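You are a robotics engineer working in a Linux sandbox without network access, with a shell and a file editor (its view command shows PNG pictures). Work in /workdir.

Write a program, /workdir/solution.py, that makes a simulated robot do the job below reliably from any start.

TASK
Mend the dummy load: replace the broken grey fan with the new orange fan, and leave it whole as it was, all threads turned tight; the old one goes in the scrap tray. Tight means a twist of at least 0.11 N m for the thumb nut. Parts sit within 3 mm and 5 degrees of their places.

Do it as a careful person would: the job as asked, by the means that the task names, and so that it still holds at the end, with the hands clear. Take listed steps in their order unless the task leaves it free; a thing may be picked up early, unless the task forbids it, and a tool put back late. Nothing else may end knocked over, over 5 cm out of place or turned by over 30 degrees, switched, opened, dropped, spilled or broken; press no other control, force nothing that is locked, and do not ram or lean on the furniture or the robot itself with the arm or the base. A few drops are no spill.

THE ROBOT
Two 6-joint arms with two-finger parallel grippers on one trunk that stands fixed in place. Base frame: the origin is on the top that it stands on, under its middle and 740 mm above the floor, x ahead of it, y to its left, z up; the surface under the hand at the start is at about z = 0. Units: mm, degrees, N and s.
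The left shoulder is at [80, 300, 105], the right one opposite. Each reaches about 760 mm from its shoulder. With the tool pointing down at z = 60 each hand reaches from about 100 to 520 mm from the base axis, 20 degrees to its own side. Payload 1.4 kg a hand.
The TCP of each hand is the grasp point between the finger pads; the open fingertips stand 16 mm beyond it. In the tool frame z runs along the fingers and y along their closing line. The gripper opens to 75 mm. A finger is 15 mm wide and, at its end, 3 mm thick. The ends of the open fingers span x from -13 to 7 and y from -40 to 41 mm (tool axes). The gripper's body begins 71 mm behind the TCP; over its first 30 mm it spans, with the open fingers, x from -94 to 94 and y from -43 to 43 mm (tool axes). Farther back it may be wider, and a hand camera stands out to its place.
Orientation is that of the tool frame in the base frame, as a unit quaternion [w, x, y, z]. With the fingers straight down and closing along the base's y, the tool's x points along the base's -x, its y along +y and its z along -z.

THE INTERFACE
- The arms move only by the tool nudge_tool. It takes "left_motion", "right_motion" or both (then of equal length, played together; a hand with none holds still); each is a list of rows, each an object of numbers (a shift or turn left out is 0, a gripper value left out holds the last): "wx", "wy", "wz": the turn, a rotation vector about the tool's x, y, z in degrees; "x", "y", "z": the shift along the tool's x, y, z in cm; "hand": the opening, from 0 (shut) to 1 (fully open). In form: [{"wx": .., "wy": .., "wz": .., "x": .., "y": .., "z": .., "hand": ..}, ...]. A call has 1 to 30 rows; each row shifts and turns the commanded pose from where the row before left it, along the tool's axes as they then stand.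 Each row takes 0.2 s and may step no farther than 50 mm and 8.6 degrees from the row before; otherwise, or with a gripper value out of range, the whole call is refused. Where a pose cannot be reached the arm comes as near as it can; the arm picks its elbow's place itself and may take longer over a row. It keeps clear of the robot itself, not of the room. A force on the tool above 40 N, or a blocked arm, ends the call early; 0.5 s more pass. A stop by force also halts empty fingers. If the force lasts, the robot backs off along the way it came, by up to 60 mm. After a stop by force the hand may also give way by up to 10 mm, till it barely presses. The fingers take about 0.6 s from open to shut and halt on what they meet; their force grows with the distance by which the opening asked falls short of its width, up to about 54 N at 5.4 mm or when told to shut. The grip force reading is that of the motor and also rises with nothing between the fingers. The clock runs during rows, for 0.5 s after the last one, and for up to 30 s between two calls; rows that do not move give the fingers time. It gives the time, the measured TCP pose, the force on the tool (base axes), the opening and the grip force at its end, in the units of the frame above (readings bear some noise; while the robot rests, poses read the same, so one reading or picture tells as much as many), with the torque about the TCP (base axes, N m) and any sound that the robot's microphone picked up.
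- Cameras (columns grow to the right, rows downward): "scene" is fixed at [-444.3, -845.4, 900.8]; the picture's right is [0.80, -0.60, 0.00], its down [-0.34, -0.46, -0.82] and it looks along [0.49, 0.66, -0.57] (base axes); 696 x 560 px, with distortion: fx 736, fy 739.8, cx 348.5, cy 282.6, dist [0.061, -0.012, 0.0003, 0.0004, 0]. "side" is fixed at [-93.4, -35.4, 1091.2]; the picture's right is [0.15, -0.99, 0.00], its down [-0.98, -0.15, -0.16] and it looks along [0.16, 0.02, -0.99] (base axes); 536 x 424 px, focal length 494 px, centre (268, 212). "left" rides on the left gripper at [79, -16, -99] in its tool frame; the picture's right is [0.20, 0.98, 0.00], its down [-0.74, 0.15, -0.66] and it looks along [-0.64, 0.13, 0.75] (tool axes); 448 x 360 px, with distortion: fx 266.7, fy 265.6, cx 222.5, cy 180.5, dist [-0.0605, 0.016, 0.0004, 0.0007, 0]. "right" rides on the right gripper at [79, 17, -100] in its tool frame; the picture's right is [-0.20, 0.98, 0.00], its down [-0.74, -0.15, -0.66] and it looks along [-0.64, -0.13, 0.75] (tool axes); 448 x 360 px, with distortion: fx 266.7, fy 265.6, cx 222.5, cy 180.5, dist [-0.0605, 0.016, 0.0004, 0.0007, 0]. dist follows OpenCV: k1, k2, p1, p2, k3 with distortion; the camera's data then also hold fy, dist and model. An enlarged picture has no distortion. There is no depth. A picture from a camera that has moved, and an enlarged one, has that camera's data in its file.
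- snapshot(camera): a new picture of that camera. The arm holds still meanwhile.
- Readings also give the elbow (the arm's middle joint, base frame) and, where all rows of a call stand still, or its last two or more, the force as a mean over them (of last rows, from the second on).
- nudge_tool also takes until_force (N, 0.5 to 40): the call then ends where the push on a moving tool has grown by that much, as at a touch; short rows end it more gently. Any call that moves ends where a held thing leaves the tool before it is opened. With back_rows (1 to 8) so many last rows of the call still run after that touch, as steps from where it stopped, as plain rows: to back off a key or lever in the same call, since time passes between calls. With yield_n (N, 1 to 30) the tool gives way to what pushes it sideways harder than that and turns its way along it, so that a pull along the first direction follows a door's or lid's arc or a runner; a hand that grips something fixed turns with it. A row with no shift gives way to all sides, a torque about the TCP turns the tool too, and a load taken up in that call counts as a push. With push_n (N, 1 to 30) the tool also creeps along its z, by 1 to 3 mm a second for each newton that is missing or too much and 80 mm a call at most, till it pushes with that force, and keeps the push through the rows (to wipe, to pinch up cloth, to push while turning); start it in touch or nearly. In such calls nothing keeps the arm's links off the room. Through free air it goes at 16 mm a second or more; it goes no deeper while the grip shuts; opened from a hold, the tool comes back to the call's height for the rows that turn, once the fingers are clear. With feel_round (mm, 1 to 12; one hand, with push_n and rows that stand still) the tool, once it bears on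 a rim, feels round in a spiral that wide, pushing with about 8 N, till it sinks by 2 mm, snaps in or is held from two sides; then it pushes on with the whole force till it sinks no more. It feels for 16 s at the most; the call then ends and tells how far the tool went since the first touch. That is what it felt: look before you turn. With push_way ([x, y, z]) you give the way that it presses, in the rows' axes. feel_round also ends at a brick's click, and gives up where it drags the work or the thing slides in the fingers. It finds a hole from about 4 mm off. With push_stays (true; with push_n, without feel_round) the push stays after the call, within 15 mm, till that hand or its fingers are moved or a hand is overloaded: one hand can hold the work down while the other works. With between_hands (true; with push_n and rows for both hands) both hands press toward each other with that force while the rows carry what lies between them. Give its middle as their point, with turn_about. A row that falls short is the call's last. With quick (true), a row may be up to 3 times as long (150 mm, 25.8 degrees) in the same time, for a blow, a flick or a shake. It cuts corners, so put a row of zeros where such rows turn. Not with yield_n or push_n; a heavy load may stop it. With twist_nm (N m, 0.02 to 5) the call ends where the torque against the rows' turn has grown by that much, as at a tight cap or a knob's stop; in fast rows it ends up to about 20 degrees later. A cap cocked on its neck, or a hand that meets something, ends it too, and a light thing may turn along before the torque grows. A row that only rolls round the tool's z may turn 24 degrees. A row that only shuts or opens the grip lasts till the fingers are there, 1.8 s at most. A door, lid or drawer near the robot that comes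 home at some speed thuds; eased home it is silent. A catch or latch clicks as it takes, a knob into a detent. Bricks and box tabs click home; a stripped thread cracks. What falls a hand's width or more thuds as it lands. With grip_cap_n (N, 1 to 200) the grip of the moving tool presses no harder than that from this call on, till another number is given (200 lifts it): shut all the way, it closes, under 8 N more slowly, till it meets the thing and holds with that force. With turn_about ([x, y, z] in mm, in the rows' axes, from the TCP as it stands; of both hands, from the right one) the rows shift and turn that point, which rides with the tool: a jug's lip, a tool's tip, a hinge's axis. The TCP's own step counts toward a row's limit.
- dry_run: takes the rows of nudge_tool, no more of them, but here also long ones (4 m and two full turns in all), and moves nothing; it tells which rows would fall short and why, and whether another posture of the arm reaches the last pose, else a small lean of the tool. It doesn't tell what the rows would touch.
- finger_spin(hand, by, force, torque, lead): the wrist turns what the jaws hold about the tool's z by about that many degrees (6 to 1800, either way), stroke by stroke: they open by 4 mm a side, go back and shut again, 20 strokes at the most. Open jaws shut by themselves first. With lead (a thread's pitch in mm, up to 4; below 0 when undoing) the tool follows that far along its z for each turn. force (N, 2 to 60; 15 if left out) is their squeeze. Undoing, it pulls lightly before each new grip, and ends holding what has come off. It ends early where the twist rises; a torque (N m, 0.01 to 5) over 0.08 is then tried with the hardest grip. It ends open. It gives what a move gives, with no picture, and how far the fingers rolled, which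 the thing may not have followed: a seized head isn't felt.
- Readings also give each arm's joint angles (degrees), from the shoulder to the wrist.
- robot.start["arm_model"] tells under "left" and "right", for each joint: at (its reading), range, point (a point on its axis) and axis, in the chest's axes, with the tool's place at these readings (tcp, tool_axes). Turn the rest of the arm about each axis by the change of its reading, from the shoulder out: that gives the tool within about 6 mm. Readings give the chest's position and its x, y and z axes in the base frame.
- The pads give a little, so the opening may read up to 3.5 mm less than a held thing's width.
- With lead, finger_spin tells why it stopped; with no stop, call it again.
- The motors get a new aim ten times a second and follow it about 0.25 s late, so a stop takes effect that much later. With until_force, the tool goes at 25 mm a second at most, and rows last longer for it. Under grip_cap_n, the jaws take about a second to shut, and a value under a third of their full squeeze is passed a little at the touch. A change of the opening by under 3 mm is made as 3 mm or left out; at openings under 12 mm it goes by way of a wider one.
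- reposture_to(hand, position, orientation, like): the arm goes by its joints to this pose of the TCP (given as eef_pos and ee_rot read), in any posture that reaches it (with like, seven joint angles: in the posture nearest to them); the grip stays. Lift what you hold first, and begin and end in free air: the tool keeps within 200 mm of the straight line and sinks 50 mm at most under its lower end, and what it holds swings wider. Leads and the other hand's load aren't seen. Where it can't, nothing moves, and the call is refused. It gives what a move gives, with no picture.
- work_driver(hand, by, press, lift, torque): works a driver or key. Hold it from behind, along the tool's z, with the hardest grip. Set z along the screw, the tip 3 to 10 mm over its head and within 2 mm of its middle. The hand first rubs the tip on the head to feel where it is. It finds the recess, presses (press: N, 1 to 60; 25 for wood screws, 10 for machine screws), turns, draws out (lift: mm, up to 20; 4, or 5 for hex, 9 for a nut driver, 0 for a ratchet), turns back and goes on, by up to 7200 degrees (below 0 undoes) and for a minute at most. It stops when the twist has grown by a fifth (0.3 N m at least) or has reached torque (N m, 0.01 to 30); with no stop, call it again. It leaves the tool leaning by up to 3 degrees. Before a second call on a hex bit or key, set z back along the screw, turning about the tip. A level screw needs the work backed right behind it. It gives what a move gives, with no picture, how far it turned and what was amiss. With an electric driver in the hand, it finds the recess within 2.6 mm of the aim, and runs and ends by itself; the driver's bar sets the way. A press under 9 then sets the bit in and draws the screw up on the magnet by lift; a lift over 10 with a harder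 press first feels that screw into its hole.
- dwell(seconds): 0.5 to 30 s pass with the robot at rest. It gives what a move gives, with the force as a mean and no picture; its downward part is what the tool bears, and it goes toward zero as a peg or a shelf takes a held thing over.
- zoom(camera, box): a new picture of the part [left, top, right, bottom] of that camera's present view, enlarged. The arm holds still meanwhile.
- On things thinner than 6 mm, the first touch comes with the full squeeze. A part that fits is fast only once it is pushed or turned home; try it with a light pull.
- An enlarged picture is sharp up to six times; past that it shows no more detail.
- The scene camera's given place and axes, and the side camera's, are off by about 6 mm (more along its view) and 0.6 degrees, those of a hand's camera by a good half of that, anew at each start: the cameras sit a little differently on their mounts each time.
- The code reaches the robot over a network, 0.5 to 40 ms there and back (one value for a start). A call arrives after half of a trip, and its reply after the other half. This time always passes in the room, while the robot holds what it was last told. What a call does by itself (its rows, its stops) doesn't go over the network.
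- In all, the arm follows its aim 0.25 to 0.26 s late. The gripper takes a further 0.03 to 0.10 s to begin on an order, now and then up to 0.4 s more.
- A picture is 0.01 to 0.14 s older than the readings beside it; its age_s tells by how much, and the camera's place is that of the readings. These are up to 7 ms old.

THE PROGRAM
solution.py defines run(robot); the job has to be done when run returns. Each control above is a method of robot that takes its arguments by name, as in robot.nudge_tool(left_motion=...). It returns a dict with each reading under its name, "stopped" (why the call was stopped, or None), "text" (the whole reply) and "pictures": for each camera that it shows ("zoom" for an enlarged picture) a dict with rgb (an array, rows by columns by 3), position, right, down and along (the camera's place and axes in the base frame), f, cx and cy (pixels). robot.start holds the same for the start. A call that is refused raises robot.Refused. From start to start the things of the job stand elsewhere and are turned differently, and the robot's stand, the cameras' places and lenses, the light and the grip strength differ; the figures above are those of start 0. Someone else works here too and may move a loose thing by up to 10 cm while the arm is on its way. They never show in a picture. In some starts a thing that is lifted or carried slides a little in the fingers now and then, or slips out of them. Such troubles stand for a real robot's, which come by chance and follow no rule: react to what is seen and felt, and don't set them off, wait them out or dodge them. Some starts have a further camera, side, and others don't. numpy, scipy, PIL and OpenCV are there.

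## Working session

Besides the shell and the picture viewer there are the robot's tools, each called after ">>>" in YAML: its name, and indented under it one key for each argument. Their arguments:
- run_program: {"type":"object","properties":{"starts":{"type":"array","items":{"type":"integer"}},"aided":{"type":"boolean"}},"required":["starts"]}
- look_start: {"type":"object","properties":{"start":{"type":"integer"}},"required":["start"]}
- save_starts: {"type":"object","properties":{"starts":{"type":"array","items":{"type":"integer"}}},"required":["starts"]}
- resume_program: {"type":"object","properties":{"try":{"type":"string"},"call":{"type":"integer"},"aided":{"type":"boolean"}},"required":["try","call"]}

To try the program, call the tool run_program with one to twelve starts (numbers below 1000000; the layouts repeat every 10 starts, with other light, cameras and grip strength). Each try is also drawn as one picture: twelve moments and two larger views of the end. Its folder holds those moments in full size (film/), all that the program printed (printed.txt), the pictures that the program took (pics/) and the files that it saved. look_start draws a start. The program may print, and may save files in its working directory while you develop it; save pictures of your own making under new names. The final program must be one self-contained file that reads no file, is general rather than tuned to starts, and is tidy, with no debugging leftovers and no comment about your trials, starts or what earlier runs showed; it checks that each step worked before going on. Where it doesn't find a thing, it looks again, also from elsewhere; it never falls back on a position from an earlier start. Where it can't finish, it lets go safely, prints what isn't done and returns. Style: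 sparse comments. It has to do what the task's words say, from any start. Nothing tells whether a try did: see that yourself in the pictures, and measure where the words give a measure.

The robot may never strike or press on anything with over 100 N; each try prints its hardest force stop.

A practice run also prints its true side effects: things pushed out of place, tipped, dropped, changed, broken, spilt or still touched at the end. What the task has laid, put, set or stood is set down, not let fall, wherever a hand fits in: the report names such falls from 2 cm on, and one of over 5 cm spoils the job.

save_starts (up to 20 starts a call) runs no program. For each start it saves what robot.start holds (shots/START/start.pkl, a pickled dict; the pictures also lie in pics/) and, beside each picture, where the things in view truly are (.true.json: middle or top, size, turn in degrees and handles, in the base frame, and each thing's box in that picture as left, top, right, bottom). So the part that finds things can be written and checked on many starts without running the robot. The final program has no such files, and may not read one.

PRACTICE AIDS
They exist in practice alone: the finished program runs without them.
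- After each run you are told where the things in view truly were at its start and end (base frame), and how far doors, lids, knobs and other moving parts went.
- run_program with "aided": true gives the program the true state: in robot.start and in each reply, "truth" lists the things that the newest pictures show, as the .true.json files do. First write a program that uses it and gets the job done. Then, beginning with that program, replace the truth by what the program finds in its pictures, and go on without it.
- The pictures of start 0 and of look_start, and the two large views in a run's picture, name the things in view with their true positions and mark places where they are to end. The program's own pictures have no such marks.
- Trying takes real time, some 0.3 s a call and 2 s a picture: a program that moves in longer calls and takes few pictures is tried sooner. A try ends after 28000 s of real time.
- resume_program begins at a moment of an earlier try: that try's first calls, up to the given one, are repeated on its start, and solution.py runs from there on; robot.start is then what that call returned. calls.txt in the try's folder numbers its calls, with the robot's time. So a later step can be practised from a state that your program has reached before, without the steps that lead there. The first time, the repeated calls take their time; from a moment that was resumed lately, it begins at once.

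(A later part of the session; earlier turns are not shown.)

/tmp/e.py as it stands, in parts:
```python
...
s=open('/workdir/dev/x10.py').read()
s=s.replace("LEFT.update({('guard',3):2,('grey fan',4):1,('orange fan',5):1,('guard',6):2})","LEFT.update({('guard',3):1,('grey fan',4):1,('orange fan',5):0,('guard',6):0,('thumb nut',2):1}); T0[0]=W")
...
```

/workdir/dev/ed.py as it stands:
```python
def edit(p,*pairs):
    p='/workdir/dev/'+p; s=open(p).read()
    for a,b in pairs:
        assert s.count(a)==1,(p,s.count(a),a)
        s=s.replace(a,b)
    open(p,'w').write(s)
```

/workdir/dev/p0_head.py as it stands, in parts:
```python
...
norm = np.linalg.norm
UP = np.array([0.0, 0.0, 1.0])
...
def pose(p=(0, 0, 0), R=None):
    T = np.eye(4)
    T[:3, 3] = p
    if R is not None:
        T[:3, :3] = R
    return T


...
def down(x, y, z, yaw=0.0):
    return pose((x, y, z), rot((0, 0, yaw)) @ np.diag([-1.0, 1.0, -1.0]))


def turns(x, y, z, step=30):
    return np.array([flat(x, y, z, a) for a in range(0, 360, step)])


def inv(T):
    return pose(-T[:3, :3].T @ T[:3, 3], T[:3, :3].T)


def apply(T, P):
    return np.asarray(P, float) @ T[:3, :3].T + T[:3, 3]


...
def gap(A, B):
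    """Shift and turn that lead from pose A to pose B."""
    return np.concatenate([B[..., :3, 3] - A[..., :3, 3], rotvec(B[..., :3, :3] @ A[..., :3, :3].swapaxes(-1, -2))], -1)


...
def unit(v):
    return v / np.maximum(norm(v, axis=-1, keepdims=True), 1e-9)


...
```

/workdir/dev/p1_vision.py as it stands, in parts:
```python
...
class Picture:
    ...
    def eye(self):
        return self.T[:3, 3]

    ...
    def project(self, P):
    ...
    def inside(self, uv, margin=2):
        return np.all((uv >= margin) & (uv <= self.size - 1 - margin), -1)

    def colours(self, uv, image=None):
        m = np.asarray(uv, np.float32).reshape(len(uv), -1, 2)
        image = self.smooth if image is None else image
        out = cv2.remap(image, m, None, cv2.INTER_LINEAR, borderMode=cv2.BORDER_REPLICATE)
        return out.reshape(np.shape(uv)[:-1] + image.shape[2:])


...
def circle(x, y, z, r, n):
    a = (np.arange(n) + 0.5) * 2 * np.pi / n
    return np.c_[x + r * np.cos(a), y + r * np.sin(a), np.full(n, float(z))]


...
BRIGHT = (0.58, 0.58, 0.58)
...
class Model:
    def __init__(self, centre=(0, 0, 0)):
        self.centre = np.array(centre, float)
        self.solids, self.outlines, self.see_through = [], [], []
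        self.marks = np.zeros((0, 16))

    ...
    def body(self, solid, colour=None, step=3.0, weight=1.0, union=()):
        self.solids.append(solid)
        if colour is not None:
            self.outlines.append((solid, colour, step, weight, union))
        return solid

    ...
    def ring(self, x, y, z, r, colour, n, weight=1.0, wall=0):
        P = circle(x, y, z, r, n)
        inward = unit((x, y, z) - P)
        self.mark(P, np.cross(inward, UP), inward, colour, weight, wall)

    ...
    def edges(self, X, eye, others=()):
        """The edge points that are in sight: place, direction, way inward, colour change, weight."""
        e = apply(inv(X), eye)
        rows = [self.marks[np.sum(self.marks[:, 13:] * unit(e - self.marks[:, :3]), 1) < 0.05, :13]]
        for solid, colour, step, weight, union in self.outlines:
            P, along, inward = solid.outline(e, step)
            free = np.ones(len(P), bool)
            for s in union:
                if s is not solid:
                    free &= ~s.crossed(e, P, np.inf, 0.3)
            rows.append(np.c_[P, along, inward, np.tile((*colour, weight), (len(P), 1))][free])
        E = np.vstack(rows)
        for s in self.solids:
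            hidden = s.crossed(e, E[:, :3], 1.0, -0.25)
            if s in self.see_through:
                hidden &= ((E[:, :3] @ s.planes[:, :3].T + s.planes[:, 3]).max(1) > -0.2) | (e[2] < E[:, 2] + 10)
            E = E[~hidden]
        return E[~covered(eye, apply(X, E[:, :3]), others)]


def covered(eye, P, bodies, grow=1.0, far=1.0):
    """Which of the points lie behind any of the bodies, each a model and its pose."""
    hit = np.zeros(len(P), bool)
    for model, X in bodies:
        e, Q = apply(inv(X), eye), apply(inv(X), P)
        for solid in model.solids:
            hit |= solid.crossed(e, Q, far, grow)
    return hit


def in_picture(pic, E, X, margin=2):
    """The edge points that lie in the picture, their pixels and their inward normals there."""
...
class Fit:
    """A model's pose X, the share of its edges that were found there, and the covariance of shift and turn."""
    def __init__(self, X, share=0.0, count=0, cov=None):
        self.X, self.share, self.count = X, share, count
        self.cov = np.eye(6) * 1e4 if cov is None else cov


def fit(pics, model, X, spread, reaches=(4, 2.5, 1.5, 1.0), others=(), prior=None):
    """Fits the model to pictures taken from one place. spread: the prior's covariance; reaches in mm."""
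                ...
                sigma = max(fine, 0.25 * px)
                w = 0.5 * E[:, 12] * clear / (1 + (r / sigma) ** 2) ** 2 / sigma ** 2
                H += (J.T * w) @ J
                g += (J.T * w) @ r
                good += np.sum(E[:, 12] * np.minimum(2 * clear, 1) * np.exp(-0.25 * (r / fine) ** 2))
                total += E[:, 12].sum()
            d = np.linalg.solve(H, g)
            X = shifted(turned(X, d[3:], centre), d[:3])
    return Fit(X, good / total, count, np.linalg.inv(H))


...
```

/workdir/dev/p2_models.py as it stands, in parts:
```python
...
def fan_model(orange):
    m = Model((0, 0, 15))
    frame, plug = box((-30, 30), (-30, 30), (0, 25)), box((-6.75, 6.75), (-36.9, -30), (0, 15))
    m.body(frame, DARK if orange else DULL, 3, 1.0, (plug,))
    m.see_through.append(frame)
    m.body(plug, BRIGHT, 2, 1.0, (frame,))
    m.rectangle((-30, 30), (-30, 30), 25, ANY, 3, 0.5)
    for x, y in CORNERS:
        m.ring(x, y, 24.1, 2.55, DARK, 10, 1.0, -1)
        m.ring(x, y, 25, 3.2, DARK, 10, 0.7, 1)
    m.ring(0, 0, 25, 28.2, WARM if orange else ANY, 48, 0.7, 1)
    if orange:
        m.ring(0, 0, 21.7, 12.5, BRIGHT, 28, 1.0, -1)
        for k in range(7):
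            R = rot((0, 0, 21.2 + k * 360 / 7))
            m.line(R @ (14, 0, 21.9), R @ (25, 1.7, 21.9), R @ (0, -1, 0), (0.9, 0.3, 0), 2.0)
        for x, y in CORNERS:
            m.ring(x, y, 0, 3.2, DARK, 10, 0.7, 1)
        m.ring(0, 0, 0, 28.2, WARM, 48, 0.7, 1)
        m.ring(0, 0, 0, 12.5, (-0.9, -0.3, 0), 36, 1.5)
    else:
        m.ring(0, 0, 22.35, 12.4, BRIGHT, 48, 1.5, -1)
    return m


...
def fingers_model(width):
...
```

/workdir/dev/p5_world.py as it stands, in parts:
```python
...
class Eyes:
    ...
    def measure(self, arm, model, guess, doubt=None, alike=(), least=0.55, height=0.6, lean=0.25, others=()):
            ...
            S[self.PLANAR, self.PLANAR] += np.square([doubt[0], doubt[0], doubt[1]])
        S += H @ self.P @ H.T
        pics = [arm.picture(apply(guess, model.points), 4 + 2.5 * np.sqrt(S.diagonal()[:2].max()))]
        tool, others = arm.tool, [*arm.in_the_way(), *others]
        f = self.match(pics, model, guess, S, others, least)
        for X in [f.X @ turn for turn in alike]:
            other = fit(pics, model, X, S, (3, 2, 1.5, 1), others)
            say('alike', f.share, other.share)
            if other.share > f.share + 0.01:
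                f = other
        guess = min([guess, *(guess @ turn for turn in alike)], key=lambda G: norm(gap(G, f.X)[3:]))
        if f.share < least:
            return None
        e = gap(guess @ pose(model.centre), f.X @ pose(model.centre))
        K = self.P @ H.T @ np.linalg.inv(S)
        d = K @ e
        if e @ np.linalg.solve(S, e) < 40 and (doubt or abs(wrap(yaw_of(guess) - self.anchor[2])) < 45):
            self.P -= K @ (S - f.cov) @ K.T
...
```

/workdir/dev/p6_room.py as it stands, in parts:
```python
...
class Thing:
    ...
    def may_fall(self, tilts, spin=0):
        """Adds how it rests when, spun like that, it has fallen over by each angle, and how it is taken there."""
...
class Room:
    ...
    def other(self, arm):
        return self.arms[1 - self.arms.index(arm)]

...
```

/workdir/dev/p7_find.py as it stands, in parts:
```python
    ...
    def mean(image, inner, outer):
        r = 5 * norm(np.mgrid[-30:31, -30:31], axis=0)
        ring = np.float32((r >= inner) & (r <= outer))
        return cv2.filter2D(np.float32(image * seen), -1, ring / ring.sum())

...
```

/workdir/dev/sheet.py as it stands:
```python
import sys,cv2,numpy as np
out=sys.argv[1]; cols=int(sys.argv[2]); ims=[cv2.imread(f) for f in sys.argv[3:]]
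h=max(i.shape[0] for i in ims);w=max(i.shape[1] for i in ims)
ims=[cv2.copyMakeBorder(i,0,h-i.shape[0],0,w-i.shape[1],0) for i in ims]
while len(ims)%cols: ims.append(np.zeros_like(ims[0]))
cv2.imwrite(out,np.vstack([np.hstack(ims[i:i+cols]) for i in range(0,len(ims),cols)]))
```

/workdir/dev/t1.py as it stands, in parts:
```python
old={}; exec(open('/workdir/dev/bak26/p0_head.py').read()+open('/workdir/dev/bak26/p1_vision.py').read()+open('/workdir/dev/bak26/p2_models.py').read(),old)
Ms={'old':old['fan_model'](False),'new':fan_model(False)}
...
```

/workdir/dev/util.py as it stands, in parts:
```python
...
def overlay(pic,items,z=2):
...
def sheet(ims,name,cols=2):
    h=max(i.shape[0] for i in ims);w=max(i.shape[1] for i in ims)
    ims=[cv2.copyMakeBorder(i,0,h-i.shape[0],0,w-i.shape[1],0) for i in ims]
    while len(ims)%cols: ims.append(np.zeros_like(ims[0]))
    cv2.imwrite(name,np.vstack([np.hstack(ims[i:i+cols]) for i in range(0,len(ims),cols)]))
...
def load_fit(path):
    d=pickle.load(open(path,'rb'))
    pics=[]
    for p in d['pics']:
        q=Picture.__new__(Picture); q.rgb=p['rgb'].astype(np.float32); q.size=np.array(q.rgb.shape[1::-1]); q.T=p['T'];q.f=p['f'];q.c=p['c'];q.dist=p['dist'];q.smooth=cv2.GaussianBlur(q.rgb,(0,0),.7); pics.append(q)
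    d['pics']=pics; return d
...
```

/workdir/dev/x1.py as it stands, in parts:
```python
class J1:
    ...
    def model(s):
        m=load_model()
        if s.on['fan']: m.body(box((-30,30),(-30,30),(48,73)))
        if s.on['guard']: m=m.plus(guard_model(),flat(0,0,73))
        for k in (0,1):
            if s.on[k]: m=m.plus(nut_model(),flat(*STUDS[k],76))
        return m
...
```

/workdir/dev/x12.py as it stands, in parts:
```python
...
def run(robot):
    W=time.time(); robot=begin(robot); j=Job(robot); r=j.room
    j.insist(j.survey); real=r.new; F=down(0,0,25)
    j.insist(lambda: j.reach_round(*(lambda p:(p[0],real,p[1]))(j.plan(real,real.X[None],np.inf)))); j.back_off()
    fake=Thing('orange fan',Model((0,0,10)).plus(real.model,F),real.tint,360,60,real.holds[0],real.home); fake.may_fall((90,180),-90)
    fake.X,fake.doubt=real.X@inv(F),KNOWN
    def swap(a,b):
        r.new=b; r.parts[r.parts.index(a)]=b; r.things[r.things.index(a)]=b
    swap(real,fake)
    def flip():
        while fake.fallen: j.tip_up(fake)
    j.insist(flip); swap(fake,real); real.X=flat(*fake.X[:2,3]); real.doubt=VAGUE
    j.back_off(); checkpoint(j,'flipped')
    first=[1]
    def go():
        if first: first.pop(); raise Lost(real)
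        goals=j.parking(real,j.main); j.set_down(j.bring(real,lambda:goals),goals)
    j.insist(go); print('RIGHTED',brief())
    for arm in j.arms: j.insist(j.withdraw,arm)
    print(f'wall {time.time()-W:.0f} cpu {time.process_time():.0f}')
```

```bash
cd /workdir; python3 dev/sheet.py v/hub.jpg 4 runs/021_start30/fits/0183*.jpg runs/021_start37/fits/0183*.jpg runs/021_start37/fits/0186*.jpg runs/021_start32/fits/0196*.jpg runs/022_start46/fits/0230*.jpg runs/023_start59/fits/0223*.jpg runs/025_start61/fits/0207*.jpg runs/025_start62/fits/0231*.jpg; python3 -c "
import cv2; im=cv2.imread('v/hub.jpg'); print(im.shape); s=1500/im.shape[1]; cv2.imwrite('v/hub.jpg',cv2.resize(im,None,fx=s,fy=s,interpolation=cv2.INTER_AREA))"
```

```text
(1432, 3584, 3)
```

View /workdir/v/hub.jpg

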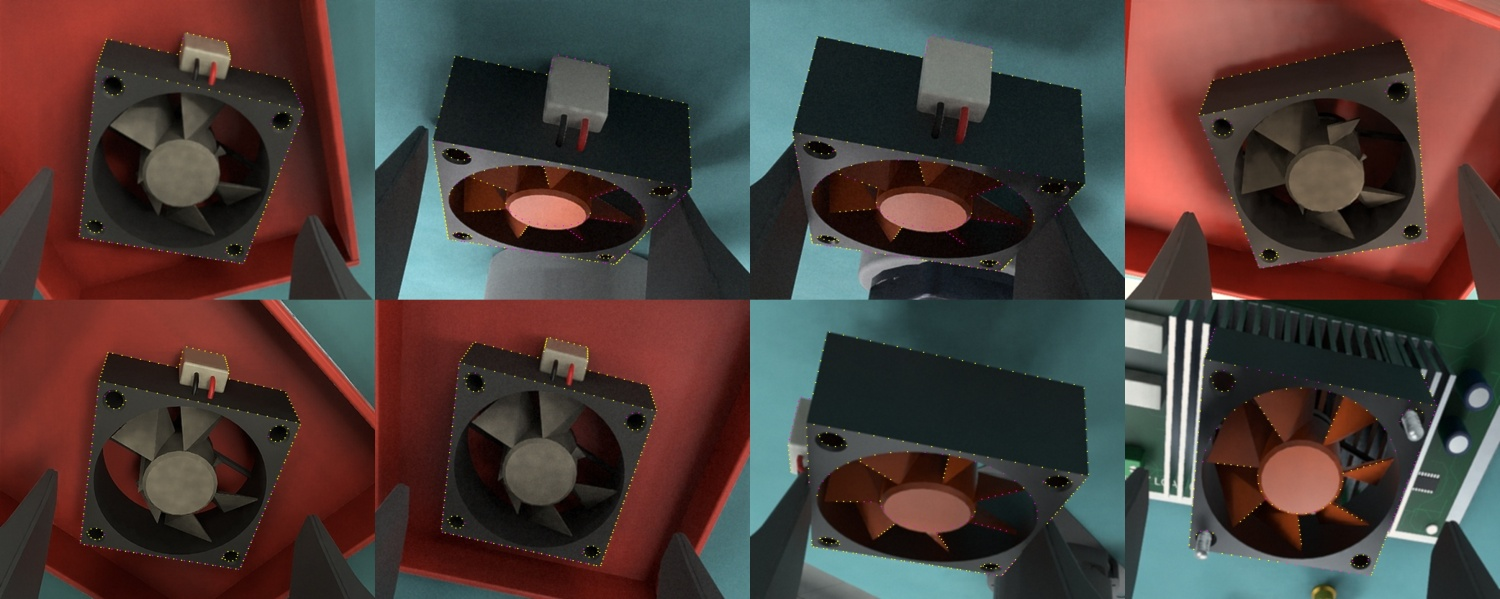

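```bash
cd /workdir/dev; mkdir -p bak38; cp p[0-8]_*.py bak38/; cat ed.py; python3 - <<'EOF'
from ed import edit
edit('p1_vision.py',
("        self.solids, self.outlines, self.see_through = [], [], []\n",
 "        self.solids, self.outlines, self.see_through, self.patches = [], [], [], []\n"),
("""        rows = [self.marks[np.sum(self.marks[:, 13:] * unit(e - self.marks[:, :3]), 1) < 0.05, :13]]
""",
"""        sight = unit(e - self.marks[:, :3])
        rows = [self.marks[(np.sum(self.marks[:, 13:] * sight, 1) < 0.05) & (np.abs(sight[:, 2]) > 0.2), :13]]
"""),
("""                hidden &= ((E[:, :3] @ s.planes[:, :3].T + s.planes[:, 3]).max(1) > -0.2) | (e[2] < E[:, 2] + 10)
""",
"""                outside = (E[:, :3] @ s.planes[:, :3].T + s.planes[:, 3]).max(1) > -0.2
                hidden &= outside | (unit(e - E[:, :3])[:, 2] < 0.3)
"""),
("""        return E[~covered(eye, apply(X, E[:, :3]), others)]
""",
"""        return E[~covered(eye, apply(X, E[:, :3]), others)]

    def belied(self, pic, X, others):
        \"\"\"Whether a patch (points, the way it faces, its warmth of colour) shows in the wrong colour.\"\"\"
        for P, facing, warmth in self.patches:
            P = apply(X, P)
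            uv = pic.project(P)
            seen = pic.inside(uv) & ~covered(pic.eye, P, others) & (unit(pic.eye - P) @ X[:3, :3] @ facing > 0.4)
            if seen.mean() > 0.5:
                red, _, blue = np.median(pic.colours(uv[seen]), 0)
                if abs(np.clip((red - blue) / (red + blue + 1), 0, 0.3) - warmth) > 0.2:
                    return True
        return False
"""),
("    return Fit(X, good / total, count, np.linalg.inv(H))",
 "    return Fit(X, good / total / (1 + model.belied(pics[0], X, others)), count, np.linalg.inv(H))"))
edit('p2_models.py',
("    m.body(plug, BRIGHT, 2, 1.0, (frame,))\n","    m.body(plug, BRIGHT, 2)\n"),
("""        m.ring(0, 0, 0, 12.5, (-0.9, -0.3, 0), 36, 1.5)
""","""        m.ring(0, 0, 0, 12.5, (-0.9, -0.3, 0), 36, 1.5)
        # The hub is orange on top, and has a black cap underneath.
        m.patches = [(circle(0, 0, 21.7, 6, 12), UP, 0.3), (circle(0, 0, 0, 6, 12), -UP, 0.0)]
"""))
EOF
cd /workdir; cat > dev/t.py <<'EOF'
M=fan_model(True); F=down(0,0,25); ims=[]
sq=turns(0,0,0,90); alike=[*sq[1:],*sq@F]
for f,fake in(('13/fits/0061_017',1),('13/fits/0118_023',1),('13/fits/0132_024',1),('19/fits/0067_019',1),('18/fits/0162_036',1),('19/fits/0154_028',1),('16/fits/0190_044',0),('16/fits/0171_041',0),('17/fits/0177',0)):
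    d=load_fit(glob.glob('/workdir/runs/038_start'+f+'*.pkl')[0]); X=d['X']@F if fake else d['X']
    others=[(fingers_model(75),d['tool'])]
    fs=[fit(d['pics'],M,Y,[3,3,3,3,3,3],(3,2,1.5,1),others) for Y in [X]+[X@a for a in alike]]
    print(f,round(d['share'],2),np.array([g.share for g in fs]))
    ims.append(overlay(d['pics'][0],[(M,max(fs,key=lambda g:g.share).X,others)]))
sheet(ims,'/workdir/v/side2.jpg',3)
im=cv2.imread('v/side2.jpg'); s=1600/im.shape[1]; cv2.imwrite('v/side2.jpg',cv2.resize(im,None,fx=s,fy=s,interpolation=cv2.INTER_AREA))
EOF
dev/mk dev/t.py
```

```text
def edit(p,*pairs):
    p='/workdir/dev/'+p; s=open(p).read()
    for a,b in pairs:
        assert s.count(a)==1,(p,s.count(a),a)
        s=s.replace(a,b)
    open(p,'w').write(s)
13/fits/0061_017 0.46 [0.86 0.8  0.8  0.77 0.51 0.8  0.8  0.77]
13/fits/0118_023 0.4 [0.8  0.72 0.86 0.71 0.62 0.84 0.82 0.7 ]
13/fits/0132_024 0.52 [0.6  0.57 0.62 0.59 0.78 0.64 0.69 0.7 ]
19/fits/0067_019 0.45 [0.84 0.46 0.78 0.71 0.47 0.52 0.73 0.69]
18/fits/0162_036 0.47 [0.29 0.33 0.36 0.37 0.24 0.3  0.54 0.33]
19/fits/0154_028 0.35 [0.67 0.67 0.71 0.61 0.77 0.65 0.75 0.75]
16/fits/0190_044 0.6 [0.31 0.28 0.27 0.3  0.61 0.54 0.5  0.53]
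16/fits/0171_041 0.66 [0.66 0.59 0.55 0.61 0.27 0.27 0.26 0.27]
17/fits/0177 0.68 [0.68 0.6  0.63 0.61 0.33 0.34 0.36 0.35]
```

View /workdir/v/side2.jpg

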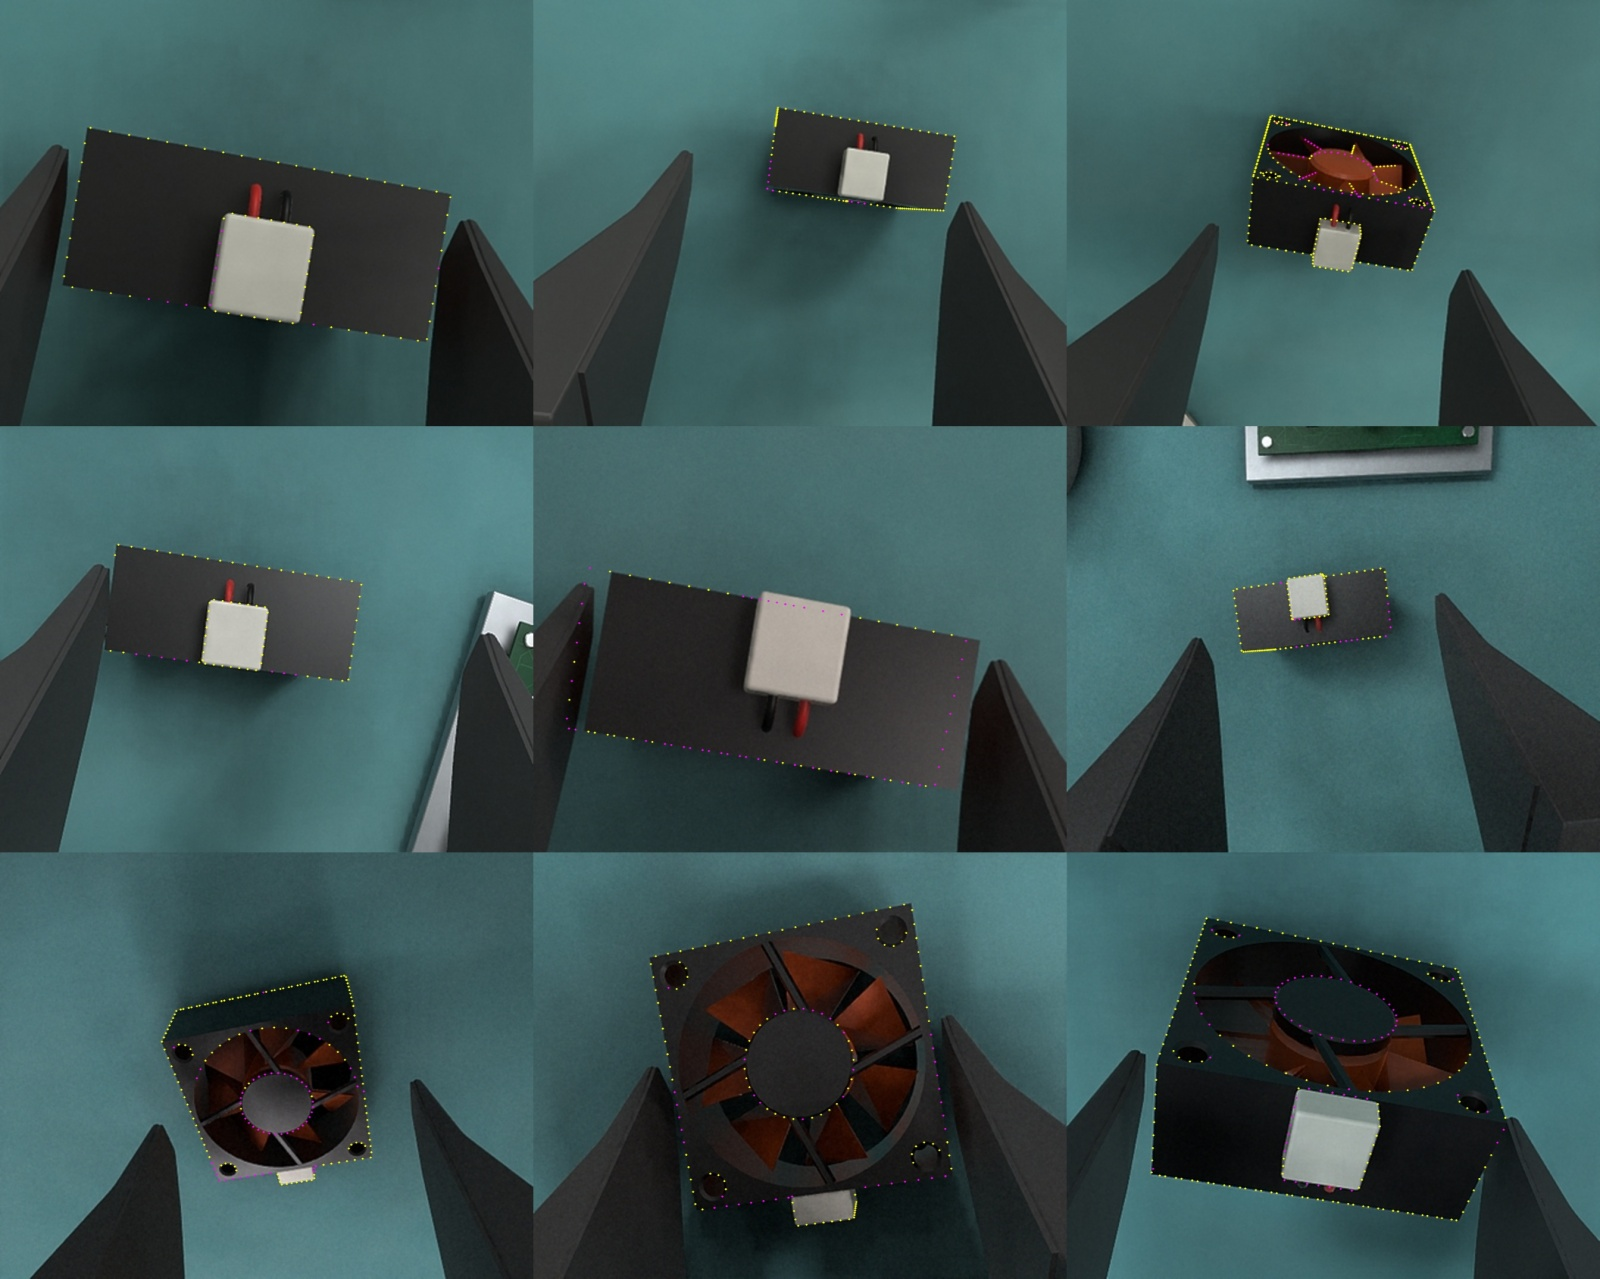

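```bash
cd /workdir/dev; python3 - <<'EOF'
from ed import edit
edit('p1_vision.py',
("""        self.cov = np.eye(6) * 1e4 if cov is None else cov
""","""        self.cov = np.eye(6) * 1e4 if cov is None else cov
        # How many more edges were found than chance would give.
        self.evidence = (share - 0.35) * count
"""))
edit('p5_world.py',("            if other.share > f.share + 0.01:\n","            if other.evidence > f.evidence + 2:\n"))
EOF
cd /workdir; cat > dev/t.py <<'EOF'
M=fan_model(True); F=down(0,0,25)
sq=turns(0,0,0,90); alike=[*sq[1:],*sq@F]
R=[r for r in pickle.load(open(f'/workdir/v/hub{sys.argv[1]}.pkl','rb')) if (r[1]-r[3])/(r[1]+r[3])>.25]
out=[]
for r in R:
    d=load_fit(r[0]); X=d['X']; others=[(fingers_model(75 if 'measure' in r[0] else 58),d['tool'])]
    g=fit(d['pics'],M,X,d['spread'],(3,2,1.5,1),others,d['guess'])
    row=[d['share'],g.share,g.evidence,*gap(X@pose(M.centre),g.X@pose(M.centre))]
    if 'measure' in r[0]:
        fs=[fit(d['pics'],M,X@a,d['spread'],(3,2,1.5,1),others) for a in alike]
        row+=[max(f.evidence for f in fs),max(f.share for f in fs)]
    else: row+=[np.nan]*2
    out.append((r[0],row))
pickle.dump(out,open(f'/workdir/v/reg{sys.argv[1]}.pkl','wb'))
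EOF
(dev/mk dev/t.py 0 & sleep 1; dev/mk dev/t.py 1; wait) 2>&1 | tail -5
cat > /tmp/h.py <<'EOF'
import pickle,numpy as np
np.set_printoptions(precision=2,suppress=True,linewidth=200)
R=pickle.load(open('v/reg0.pkl','rb'))+pickle.load(open('v/reg1.pkl','rb')); A=np.array([r[1] for r in R])
P=[0,1,5,50,95,100]
print(len(A),'old',np.percentile(A[:,0],P),'new',np.percentile(A[:,1],P),'diff',np.percentile(A[:,1]-A[:,0],P))
print('shift',np.percentile(np.linalg.norm(A[:,3:6],axis=1),P),'turn',np.percentile(np.linalg.norm(A[:,6:9],axis=1),P))
print('evidence margin',np.nanpercentile(A[:,2]-A[:,9],P),'share margin',np.nanpercentile(A[:,1]-A[:,10],P))
for i in np.argsort(np.nan_to_num(A[:,2]-A[:,9],nan=99))[:5]: print(R[i][0][14:],A[i])
for i in np.argsort(A[:,1])[:5]: print(R[i][0][14:],A[i])
EOF
python3 /tmp/h.py
```

```text
447 old [0.58 0.6  0.64 0.79 0.86 0.89] new [0.55 0.58 0.62 0.78 0.86 0.88] diff [-0.13 -0.11 -0.06 -0.    0.    0.01]
shift [0.   0.   0.   0.   0.07 1.03] turn [0.   0.   0.   0.01 0.08 1.6 ]
evidence margin [18.08 22.53 25.38 42.51 57.68 69.01] share margin [0.06 0.06 0.08 0.13 0.18 0.19]
023_start50/fits/0193_041_measure.pkl [  0.79   0.77 126.84   0.     0.    -0.     0.     0.     0.   108.76   0.72]
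025_start60/fits/0204_041_measure.pkl [  0.79   0.77 126.19  -0.    -0.     0.     0.     0.     0.   107.41   0.71]
023_start50/fits/0196_042_measure.pkl [  0.79   0.78 127.64   0.     0.    -0.     0.    -0.    -0.   105.25   0.7 ]
022_start44/fits/0183_041_measure.pkl [  0.75   0.75 118.54  -0.    -0.    -0.    -0.     0.01  -0.    95.84   0.67]
022_start40/fits/0198_042_measure.pkl [  0.82   0.8  133.75   0.     0.    -0.     0.     0.    -0.   110.95   0.72]
023_start57/fits/0245_062_look_on_load.pkl [ 0.64  0.55 58.84  0.    0.04  0.08  0.02 -0.02 -0.04   nan   nan]
023_start56/fits/0246_058_look_on_load.pkl [ 0.67  0.56 55.38  0.   -0.   -0.03  0.15 -0.06  0.     nan   nan]
023_start56/fits/0224_048_in_hand.pkl [ 0.58  0.56 52.16  0.   -0.01 -0.02 -0.03  0.02 -0.01   nan   nan]
022_start45/fits/0218_054_look_on_load.pkl [ 0.66  0.57 64.51 -0.01  0.03  0.06  0.02 -0.04 -0.05   nan   nan]
023_start56/fits/0221_047_in_hand.pkl [ 0.6   0.57 55.66 -0.01  0.43 -0.93  1.2   0.5  -0.13   nan   nan]
```

```bash
cd /workdir; cat > dev/t.py <<'EOF'
M=fan_model(True)
R=pickle.load(open('v/reg0.pkl','rb'))+pickle.load(open('v/reg1.pkl','rb')); R=[r for r in R if r[1][1]<0.66]
out=[]
for f,row in R:
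    d=load_fit(f); others=[(fingers_model(75 if 'measure' in f or 'look_on' in f else 58),d['tool'])]
    out.append(fit(d['pics'],M,d['X'],d['spread'],(3,2,1.5,1),others,d['guess']).share)
print(np.array(out))
EOF
dev/mk dev/t.py; cat dev/bak36/p[0-8]_*.py dev/util.py dev/t.py > /tmp/old.py; python3 /tmp/old.py
```

```text
[0.63 0.65 0.64 0.67 0.66 0.56 0.59 0.61 0.65 0.64 0.59 0.64 0.56 0.59 0.57 0.62 0.65 0.64 0.64 0.64 0.63 0.63 0.65 0.64 0.64 0.6  0.64 0.64 0.62 0.6  0.64 0.64 0.63 0.59 0.61 0.57 0.61 0.6  0.61
 0.66 0.62 0.6  0.66 0.63 0.6  0.66 0.64 0.65 0.6  0.6 ]
[0.63 0.66 0.66 0.68 0.66 0.56 0.6  0.61 0.66 0.64 0.59 0.64 0.58 0.6  0.57 0.62 0.65 0.64 0.64 0.64 0.63 0.63 0.65 0.64 0.63 0.61 0.64 0.64 0.61 0.59 0.64 0.64 0.63 0.59 0.6  0.58 0.63 0.62 0.61
 0.68 0.62 0.6  0.67 0.63 0.6  0.65 0.64 0.65 0.6  0.61]
```

```bash
cd /workdir; python3 - <<'EOF'
s=open('dev/x12.py').read()
s=s.replace("fake.may_fall((90,180),-90)","fake.may_fall((90,180),-90); fake.model.see_through=[]")
open('dev/x12.py','w').write(s)
EOF
dev/build dev/x12.py
```

```text
(no output)
```

>>> run_program:
  starts: [11,13,15,18,19]
  aided: true

```text
start 11: the program crashed; ended at 318 s after 190 calls; force stops 0; side effects: none; picture: runs/039_start11/film.png
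truly, at the start (base frame, mm): dummy load middle [171.0, 69.0, 41.0], turned -62.0 degrees; new orange fan middle [101.0, -149.0, 13.0], turned -140.0 degrees; white fan guard middle [171.0, 69.0, 81.0], turned -62.0 degrees; thumb nut middle [137.0, 79.0, 88.0], turned -62.0 degrees; thumb nut middle [205.0, 58.0, 88.0], turned -62.0 degrees; broken grey fan middle [168.0, 67.0, 61.0], turned -62.0 degrees; scrap tray top [236.0, 324.0, 4.0], turned -78.0 degrees; scrap tray middle [236.0, 324.0, 14.0], turned -78.0 degrees; fan leaflet middle [449.0, 195.0, 133.0], turned -94.0 degrees
truly, at the end (base frame, mm): dummy load middle [171.0, 69.0, 41.0], turned -62.0 degrees; new orange fan middle [234.0, -147.0, 13.0], turned -3.0 degrees; white fan guard middle [171.0, 69.0, 81.0], turned -62.0 degrees; thumb nut middle [137.0, 79.0, 88.0], turned -62.0 degrees; thumb nut middle [205.0, 58.0, 88.0], turned -62.0 degrees; broken grey fan middle [168.0, 67.0, 61.0], turned -62.0 degrees; scrap tray top [236.0, 324.0, 4.0], turned -78.0 degrees; scrap tray middle [236.0, 324.0, 14.0], turned -78.0 degrees; fan leaflet middle [449.0, 195.0, 133.0], turned -94.0 degrees
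39.   15.] tilt 180 truth [([232.0, -142.0, 13.0], 0)] #58 TROUBLE Lost('the orange fan is not where it was')
#63 found k2 [ 246. -139.   15.] tilt 180 truth [([235.0, -142.0, 13.0], 0)] #97 TROUBLE Lost('the orange fan is not where it was')
#103 found k2 [ 233. -138.   15.] tilt 180 truth [([234.0, -147.0, 13.0], 0)] #111 TROUBLE Lost('the orange fan is not where it was')
#117 found k2 [ 233. -138.   15.] tilt 180 truth [([234.0, -147.0, 13.0], 0)] #124 TROUBLE Lost('the orange fan is not where it was')
#130 found k2 [ 235. -140.   15.] tilt 180 truth [([234.0, -147.0, 13.0], 0)] #138 TROUBLE Lost('the orange fan is not where it was')
#144 found k2 [ 234. -139.   15.] tilt 180 truth [([234.0, -147.0, 13.0], 0)] #150 TROUBLE Lost('the orange fan is not where it was')
#161 found k2 [ 236. -142.   15.] tilt 180 truth [([234.0, -147.0, 13.0], 0)] #173 TROUBLE Lost('the orange fan is not where it was')
#179 found k2 [ 234. -139.   15.] tilt 180 truth [([234.0, -147.0, 13.0], 0)] #190 TROUBLE Lost('the orange fan is not where it was')
Traceback (most recent call last):
  File "solution.py", line 2256, in run
    j.insist(flip); swap(fake,real); real.X=flat(*fake.X[:2,3]); real.doubt=VAGUE
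    ~~~~~~~~^^^^^^
  File "solution.py", line 2130, in insist
    return step(*things)
  File "solution.py", line 2255, in flip
    while fake.fallen: j.tip_up(fake)
                       ~~~~~~~~^^^^^^
  File "solution.py", line 2243, in tip_up
    _tip(s,t); print(f'#{PROXY.n} tipped k{t.fallen}',[(x['centre'],x['tilt']) for x in PROXY.truth if x['name']=='new orange fan' and 'centre' in x])
    ~~~~^^^^^
  File "solution.py", line 1833, in tip_up
    self.set_down(self.fetch(thing, lambda: goals, 7), goals)
                  ~~~~~~~~~~^^^^^^^^^^^^^^^^^^^^^^^^^
  File "solution.py", line 1847, in fetch
    self.take(plan[0], thing, plan[1])
    ~~~~~~~~~^^^^^^^^^^^^^^^^^^^^^^^^^
  File "solution.py", line 1703, in take
    if not self.reach_round(arm, thing, grasp):
           ~~~~~~~~~~~~~~~~^^^^^^^^^^^^^^^^^^^
  File "solution.py", line 1691, in reach_round
    T = raised(self.look(arm, thing) @ grasp, height)
               ~~~~~~~~~^^^^^^^^^^^^
  File "solution.py", line 1529, in look
    raise Lost(host)
<run_path>.Lost: the orange fan is not where it was

start 13: the program ran to its end; ended at 277 s after 195 calls; force stops 0; side effects: none; picture: runs/039_start13/film.png
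truly, at the start (base frame, mm): dummy load middle [342.0, 303.0, 41.0], turned -79.0 degrees; new orange fan middle [135.0, 28.0, 13.0], turned 62.0 degrees; white fan guard middle [342.0, 303.0, 81.0], turned -79.0 degrees; thumb nut middle [313.0, 322.0, 88.0], turned -79.0 degrees; thumb nut middle [372.0, 283.0, 88.0], turned -79.0 degrees; broken grey fan middle [339.0, 302.0, 61.0], turned -79.0 degrees; scrap tray top [436.0, 555.0, 4.0], turned -111.0 degrees; fan leaflet middle [534.0, 117.0, 133.0], turned -124.0 degrees; scrap tray middle [436.0, 555.0, 14.0], turned -111.0 degrees
truly, at the end (base frame, mm): dummy load middle [342.0, 303.0, 41.0], turned -79.0 degrees; new orange fan middle [296.0, 452.0, 13.0], turned -61.0 degrees; white fan guard middle [342.0, 303.0, 81.0], turned -79.0 degrees; thumb nut middle [313.0, 322.0, 88.0], turned -79.0 degrees; thumb nut middle [372.0, 283.0, 88.0], turned -79.0 degrees; broken grey fan middle [339.0, 302.0, 61.0], turned -79.0 degrees; scrap tray top [436.0, 555.0, 4.0], turned -111.0 degrees; scrap tray middle [436.0, 555.0, 14.0], turned -111.0 degrees; fan leaflet middle [534.0, 117.0, 133.0], turned -124.0 degrees
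#38 tipped k1 [([170.0, 1.0, 34.0], 90)]
#79 tipped k0 [([173.0, 28.0, 13.0], 180)]
[flipped #80 t=111] #80 TROUBLE Lost('the orange fan is not where it was')
#92 found k2 [162.  24.  10.] tilt 180 truth [([173.0, 28.0, 13.0], 180)] #120 tipped k1 [([194.0, -17.0, 34.0], 90)]
#166 tipped k0 [([195.0, 28.0, 13.0], 0)]
#166 TROUBLE Trouble('no hand can bring the orange fan to its place')
RIGHTED dum[342,303,41]y-79t0 ora[296,452,13]y-61t0 fan[342,303,81]y-79t0 thu[313,322,88]y-79t0 thu[372,283,88]y-79t0 gre[339,302,61]y-79t0 scr[436,555,14]y-111t0
wall 428 cpu 61

start 15: the program ran to its end; ended at 453 s after 290 calls; force stops 0; side effects: none; picture: runs/039_start15/film.png
truly, at the start (base frame, mm): dummy load middle [338.0, 317.0, 41.0], turned -99.0 degrees; new orange fan middle [212.0, 89.0, 13.0], turned 34.0 degrees; white fan guard middle [338.0, 317.0, 81.0], turned -99.0 degrees; thumb nut middle [318.0, 345.0, 88.0], turned -99.0 degrees; thumb nut middle [359.0, 288.0, 88.0], turned -99.0 degrees; broken grey fan middle [335.0, 317.0, 61.0], turned -99.0 degrees; scrap tray top [491.0, 497.0, 4.0], turned -128.0 degrees; scrap tray middle [491.0, 497.0, 14.0], turned -128.0 degrees; fan leaflet middle [463.0, 39.0, 133.0], turned -153.0 degrees
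truly, at the end (base frame, mm): dummy load middle [338.0, 317.0, 41.0], turned -99.0 degrees; new orange fan middle [233.0, 145.0, 13.0], turned -149.0 degrees; white fan guard middle [338.0, 317.0, 81.0], turned -99.0 degrees; thumb nut middle [318.0, 345.0, 88.0], turned -99.0 degrees; thumb nut middle [359.0, 288.0, 88.0], turned -99.0 degrees; broken grey fan middle [335.0, 317.0, 61.0], turned -99.0 degrees; scrap tray top [491.0, 497.0, 4.0], turned -128.0 degrees; scrap tray middle [491.0, 497.0, 14.0], turned -128.0 degrees; fan leaflet middle [463.0, 39.0, 133.0], turned -153.0 degrees
#30 TROUBLE Lost('the orange fan is not where it was')
#35 found k2 [301. 497.  15.] tilt 180 truth [([298.0, 497.0, 13.0], 0)]    #48 nudge_tool {} w=16.0 stopped in row 9 (left hand): the held thing left the tool; the commanded pose is now the measured one
#48 TROUBLE Lost('the orange fan is not where it was')
#52 found k2 [268. 508.  15.] tilt 180 truth [([264.0, 508.0, 13.0], 0)] #108 tipped k1 [([301.0, 504.0, 34.0], 90)]
   #123 nudge_tool {} w=0.0 stopped in row 10 (left hand): the held thing left the tool; the commanded pose is now the measured one
#123 TROUBLE Lost('the orange fan is not where it was')
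#127 found k1 [322. 488.  30.] tilt 90 truth [([321.0, 492.0, 34.0], 90)] #170 tipped k0 [([272.0, 158.0, 13.0], 180)]
[flipped #171 t=259] #171 TROUBLE Lost('the orange fan is not where it was')
#184 found k2 [277. 162.  10.] tilt 180 truth [([272.0, 158.0, 13.0], 180)] #208 tipped k1 [([297.0, 503.0, 34.0], 90)]
#261 tipped k0 [([291.0, 499.0, 13.0], 0)]
#261 TROUBLE Trouble('no hand can bring the orange fan to its place')
RIGHTED dum[338,317,41]y-99t0 ora[233,145,13]y-149t0 fan[338,317,81]y-99t0 thu[318,345,88]y-99t0 thu[359,288,88]y-99t0 gre[335,317,61]y-99t0 scr[491,497,14]y-128t0
wall 704 cpu 98

start 18: the program ran to its end; ended at 449 s after 319 calls; force stops 0; side effects: none; picture: runs/039_start18/film.png
truly, at the start (base frame, mm): dummy load middle [184.0, -133.0, 41.0], turned -45.0 degrees; new orange fan middle [261.0, 52.0, 13.0], turned 66.0 degrees; white fan guard middle [184.0, -133.0, 81.0], turned -45.0 degrees; thumb nut middle [149.0, -133.0, 88.0], turned -45.0 degrees; thumb nut middle [219.0, -133.0, 88.0], turned -45.0 degrees; broken grey fan middle [182.0, -136.0, 61.0], turned -45.0 degrees; scrap tray top [172.0, 184.0, 4.0], turned -89.0 degrees; scrap tray middle [172.0, 184.0, 14.0], turned -89.0 degrees; fan leaflet middle [452.0, -41.0, 133.0], turned -98.0 degrees
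truly, at the end (base frame, mm): dummy load middle [184.0, -133.0, 41.0], turned -45.0 degrees; new orange fan middle [296.0, -356.0, 13.0], turned 28.0 degrees; white fan guard middle [184.0, -133.0, 81.0], turned -45.0 degrees; thumb nut middle [149.0, -133.0, 88.0], turned -45.0 degrees; thumb nut middle [219.0, -133.0, 88.0], turned -45.0 degrees; broken grey fan middle [182.0, -136.0, 61.0], turned -45.0 degrees; scrap tray top [172.0, 184.0, 4.0], turned -89.0 degrees; scrap tray middle [172.0, 184.0, 14.0], turned -89.0 degrees; fan leaflet middle [452.0, -41.0, 133.0], turned -98.0 degrees
#57 TROUBLE Lost('the orange fan is not where it was')
#62 found k2 [339. 319.  15.] tilt 180 truth [([334.0, 326.0, 13.0], 0)] #75 TROUBLE Lost('the orange fan is not where it was')
#80 found k2 [339. 317.  15.] tilt 180 truth [([334.0, 323.0, 13.0], 0)] #104 tipped k1 [([357.0, 341.0, 34.0], 90)]
#150 tipped k0 [([350.0, 342.0, 13.0], 180)]
[flipped #151 t=201] #151 TROUBLE Lost('the orange fan is not where it was')
#164 found k2 [359. 340.  10.] tilt 180 truth [([350.0, 342.0, 13.0], 180)] #212 tipped k1 [([351.0, 340.0, 34.0], 90)]
#262 tipped k0 [([334.0, 340.0, 13.0], 0)]
#262 TROUBLE Trouble('no hand can bring the orange fan to its place')
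RIGHTED dum[184,-133,41]y-45t0 ora[296,-356,13]y28t0 fan[184,-133,81]y-45t0 thu[149,-133,88]y-45t0 thu[219,-133,88]y-45t0 gre[182,-136,61]y-45t0 scr[172,184,14]y-89t0
wall 682 cpu 91

start 19: the program ran to its end; ended at 698 s after 396 calls; force stops 0; side effects: none; picture: runs/039_start19/film.png
truly, at the start (base frame, mm): dummy load middle [167.0, 124.0, 41.0], turned -68.0 degrees; new orange fan middle [186.0, -73.0, 13.0], turned 153.0 degrees; white fan guard middle [167.0, 124.0, 81.0], turned -68.0 degrees; thumb nut middle [135.0, 139.0, 88.0], turned -68.0 degrees; thumb nut middle [200.0, 110.0, 88.0], turned -68.0 degrees; broken grey fan middle [164.0, 123.0, 61.0], turned -68.0 degrees; scrap tray top [219.0, 392.0, 4.0], turned -90.0 degrees; scrap tray middle [219.0, 392.0, 14.0], turned -90.0 degrees; fan leaflet middle [463.0, 52.0, 133.0], turned -75.0 degrees
truly, at the end (base frame, mm): dummy load middle [167.0, 124.0, 41.0], turned -68.0 degrees; new orange fan middle [264.0, 216.0, 13.0], turned -1.0 degrees; white fan guard middle [167.0, 124.0, 81.0], turned -68.0 degrees; thumb nut middle [135.0, 139.0, 88.0], turned -68.0 degrees; thumb nut middle [200.0, 110.0, 88.0], turned -68.0 degrees; broken grey fan middle [164.0, 123.0, 61.0], turned -68.0 degrees; scrap tray top [219.0, 392.0, 4.0], turned -90.0 degrees; scrap tray middle [219.0, 392.0, 14.0], turned -90.0 degrees; fan leaflet middle [463.0, 52.0, 133.0], turned -75.0 degrees
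#40 tipped k1 [([246.0, -35.0, 34.0], 90)]
#70 TROUBLE Lost('the orange fan is not where it was')
#80 found k1 [196. -42.  30.] tilt 90 truth [([207.0, -39.0, 34.0], 90)]    #92 nudge_tool {} w=18.8 stopped in row 21 (left hand): the held thing left the tool; the commanded pose is now the measured one
#92 TROUBLE Lost('the orange fan is not where it was')
#112 found k2 [ 95. -40.  15.] tilt 180 truth [([94.0, -30.0, 13.0], 180)] #130 TROUBLE Lost('the orange fan is not where it was')
#135 found k2 [357. 378.  15.] tilt 180 truth [([367.0, 367.0, 13.0], 180)] #181 tipped k1 [([238.0, 604.0, 13.0], 180)]
#183 TROUBLE Lost('the orange fan is not where it was')
#188 found k2 [222. 614.  15.] tilt 180 truth [([238.0, 604.0, 13.0], 180)] #234 tipped k1 [([83.0, 643.0, 13.0], 180)]
#236 TROUBLE Lost('the orange fan is not where it was')
#247 found k2 [ 62. 651.  15.] tilt 180 truth [([83.0, 643.0, 13.0], 180)] #249 TROUBLE Lost('the orange fan is not where it was')
#262 found k2 [158. 649.  15.] tilt 180 truth [([178.0, 638.0, 13.0], 180)] #270 TROUBLE Lost('the orange fan is not where it was')
#276 found k0 [154. 653.  10.] tilt 0 truth [([179.0, 642.0, 13.0], 180)] [flipped #277 t=509] #277 TROUBLE Lost('the orange fan is not where it was')
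#288 found k2 [157. 655.  10.] tilt 180 truth [([179.0, 642.0, 13.0], 180)] #331 tipped k1 [([45.0, 590.0, 34.0], 90)]
#372 tipped k0 [([83.0, 596.0, 13.0], 0)]
#372 TROUBLE Trouble('no hand can bring the orange fan to its place')
RIGHTED dum[167,124,41]y-68t0 ora[264,216,13]y-1t0 fan[167,124,81]y-68t0 thu[135,139,88]y-68t0 thu[200,110,88]y-68t0 gre[164,123,61]y-68t0 scr[219,392,14]y-90t0
wall 1102 cpu 255
```

```bash
cd /workdir; grep -h "    fit " runs/039_start11/moves.txt | awk '{printf "%s %s %s; ", substr($2,6),$3,$4}'; echo; for s in 13 15 18 19; do echo "== $s (after flip)"; n=$(grep -o "flipped #[0-9]*" runs/039_start$s/printed.txt | tr -dc 0-9); grep -h "    fit " runs/039_start$s/moves.txt | awk -v n=$n '{if (substr($2,6,4)+0>n) printf "%s ", substr($3,7)}'; echo; done;  f=runs/039_start11/fits; python3 dev/sheet.py v/up1.jpg 3 $(grep -h "    fit " runs/039_start11/moves.txt | awk '{split($3,a,"="); if (a[2]<0.55) print "runs/039_start11/"$2".jpg"}' | head -6); python3 -c "
import cv2; im=cv2.imread('v/up1.jpg'); s=1400/im.shape[1]; cv2.imwrite('v/up1.jpg',cv2.resize(im,None,fx=s,fy=s,interpolation=cv2.INTER_AREA))"
```

```text
0009_001_measure share=0.79 n=307; 0011_002_measure share=0.77 n=308; 0015_003_measure share=0.71 n=295; 0018_004_measure share=0.72 n=298; 0021_005_measure share=0.90 n=233; 0023_006_measure share=0.90 n=232; 0027_007_measure share=0.81 n=231; 0030_008_measure share=0.82 n=233; 0032_009_measure share=0.82 n=232; 0048_010_measure share=0.81 n=208; 0050_011_measure share=0.83 n=204; 0054_012_measure share=0.65 n=201; 0056_013_measure share=0.69 n=199; 0065_014_measure share=0.87 n=246; 0067_015_measure share=0.87 n=246; 0071_016_measure share=0.82 n=245; 0074_017_in_hand share=0.83 n=194; 0076_018_in_hand share=0.82 n=194; 0083_019_measure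 share=0.87 n=246; 0086_020_measure share=0.66 n=204; 0088_021_measure share=0.66 n=196; 0091_022_measure share=0.56 n=195; 0094_023_measure share=0.55 n=195; 0097_024_measure share=0.54 n=195; 0105_025_measure share=0.72 n=196; 0107_026_measure share=0.63 n=196; 0111_027_measure share=0.31 n=188; 0119_028_measure share=0.72 n=197; 0121_029_measure share=0.65 n=196; 0124_030_measure share=0.54 n=195; 0132_031_measure share=0.71 n=196; 0134_032_measure share=0.66 n=195; 0138_033_measure share=0.55 n=195; 0146_034_measure share=0.71 n=196; 0148_035_measure share=0.68 n=196; 0150_036_measure share=0.34 n=184; 0164_037_measure share=0.66 n=203; 0166_038_measure share=0.67 n=196; 0170_039_measure share=0.56 n=195; 0173_040_measure share=0.54 n=195; 0181_041_measure share=0.70 n=195; 0183_042_measure share=0.66 n=196; 0187_043_measure share=0.55 n=196; 0190_044_measure share=0.53 n=195; 
== 13 (after flip)
0.55 0.73 0.63 0.63 0.64 0.83 0.83 0.68 0.69 0.64 0.64 0.65 0.62 0.32 0.66 0.71 0.90 0.71 0.64 0.75 0.74 0.87 0.84 0.80 0.81 0.81 0.79 0.77 0.82 
== 15 (after flip)
0.77 0.85 0.73 0.71 0.84 0.77 0.69 0.71 0.59 0.60 0.60 0.25 0.67 0.62 0.69 0.91 0.76 0.67 0.69 0.75 0.65 0.75 0.84 0.85 0.82 0.78 0.80 0.75 0.76 0.85 
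== 18 (after flip)
0.74 0.70 0.68 0.66 0.64 0.69 0.65 0.66 0.56 0.56 0.57 0.81 0.73 0.67 0.66 0.60 0.64 0.62 0.62 0.60 0.69 0.79 0.64 0.61 0.58 0.71 0.77 0.84 0.83 0.76 0.77 0.76 0.82 0.87 0.86 0.77 0.78 0.78 0.79 0.81 
== 19 (after flip)
0.71 0.75 0.70 0.68 0.66 0.69 0.75 0.73 0.80 0.67 0.81 0.76 0.66 0.68 0.64 0.63 0.64 0.64 0.68 0.76 0.73 0.61 0.74 0.74 0.72 0.77 0.77 0.78 0.77 0.71 0.83 
```

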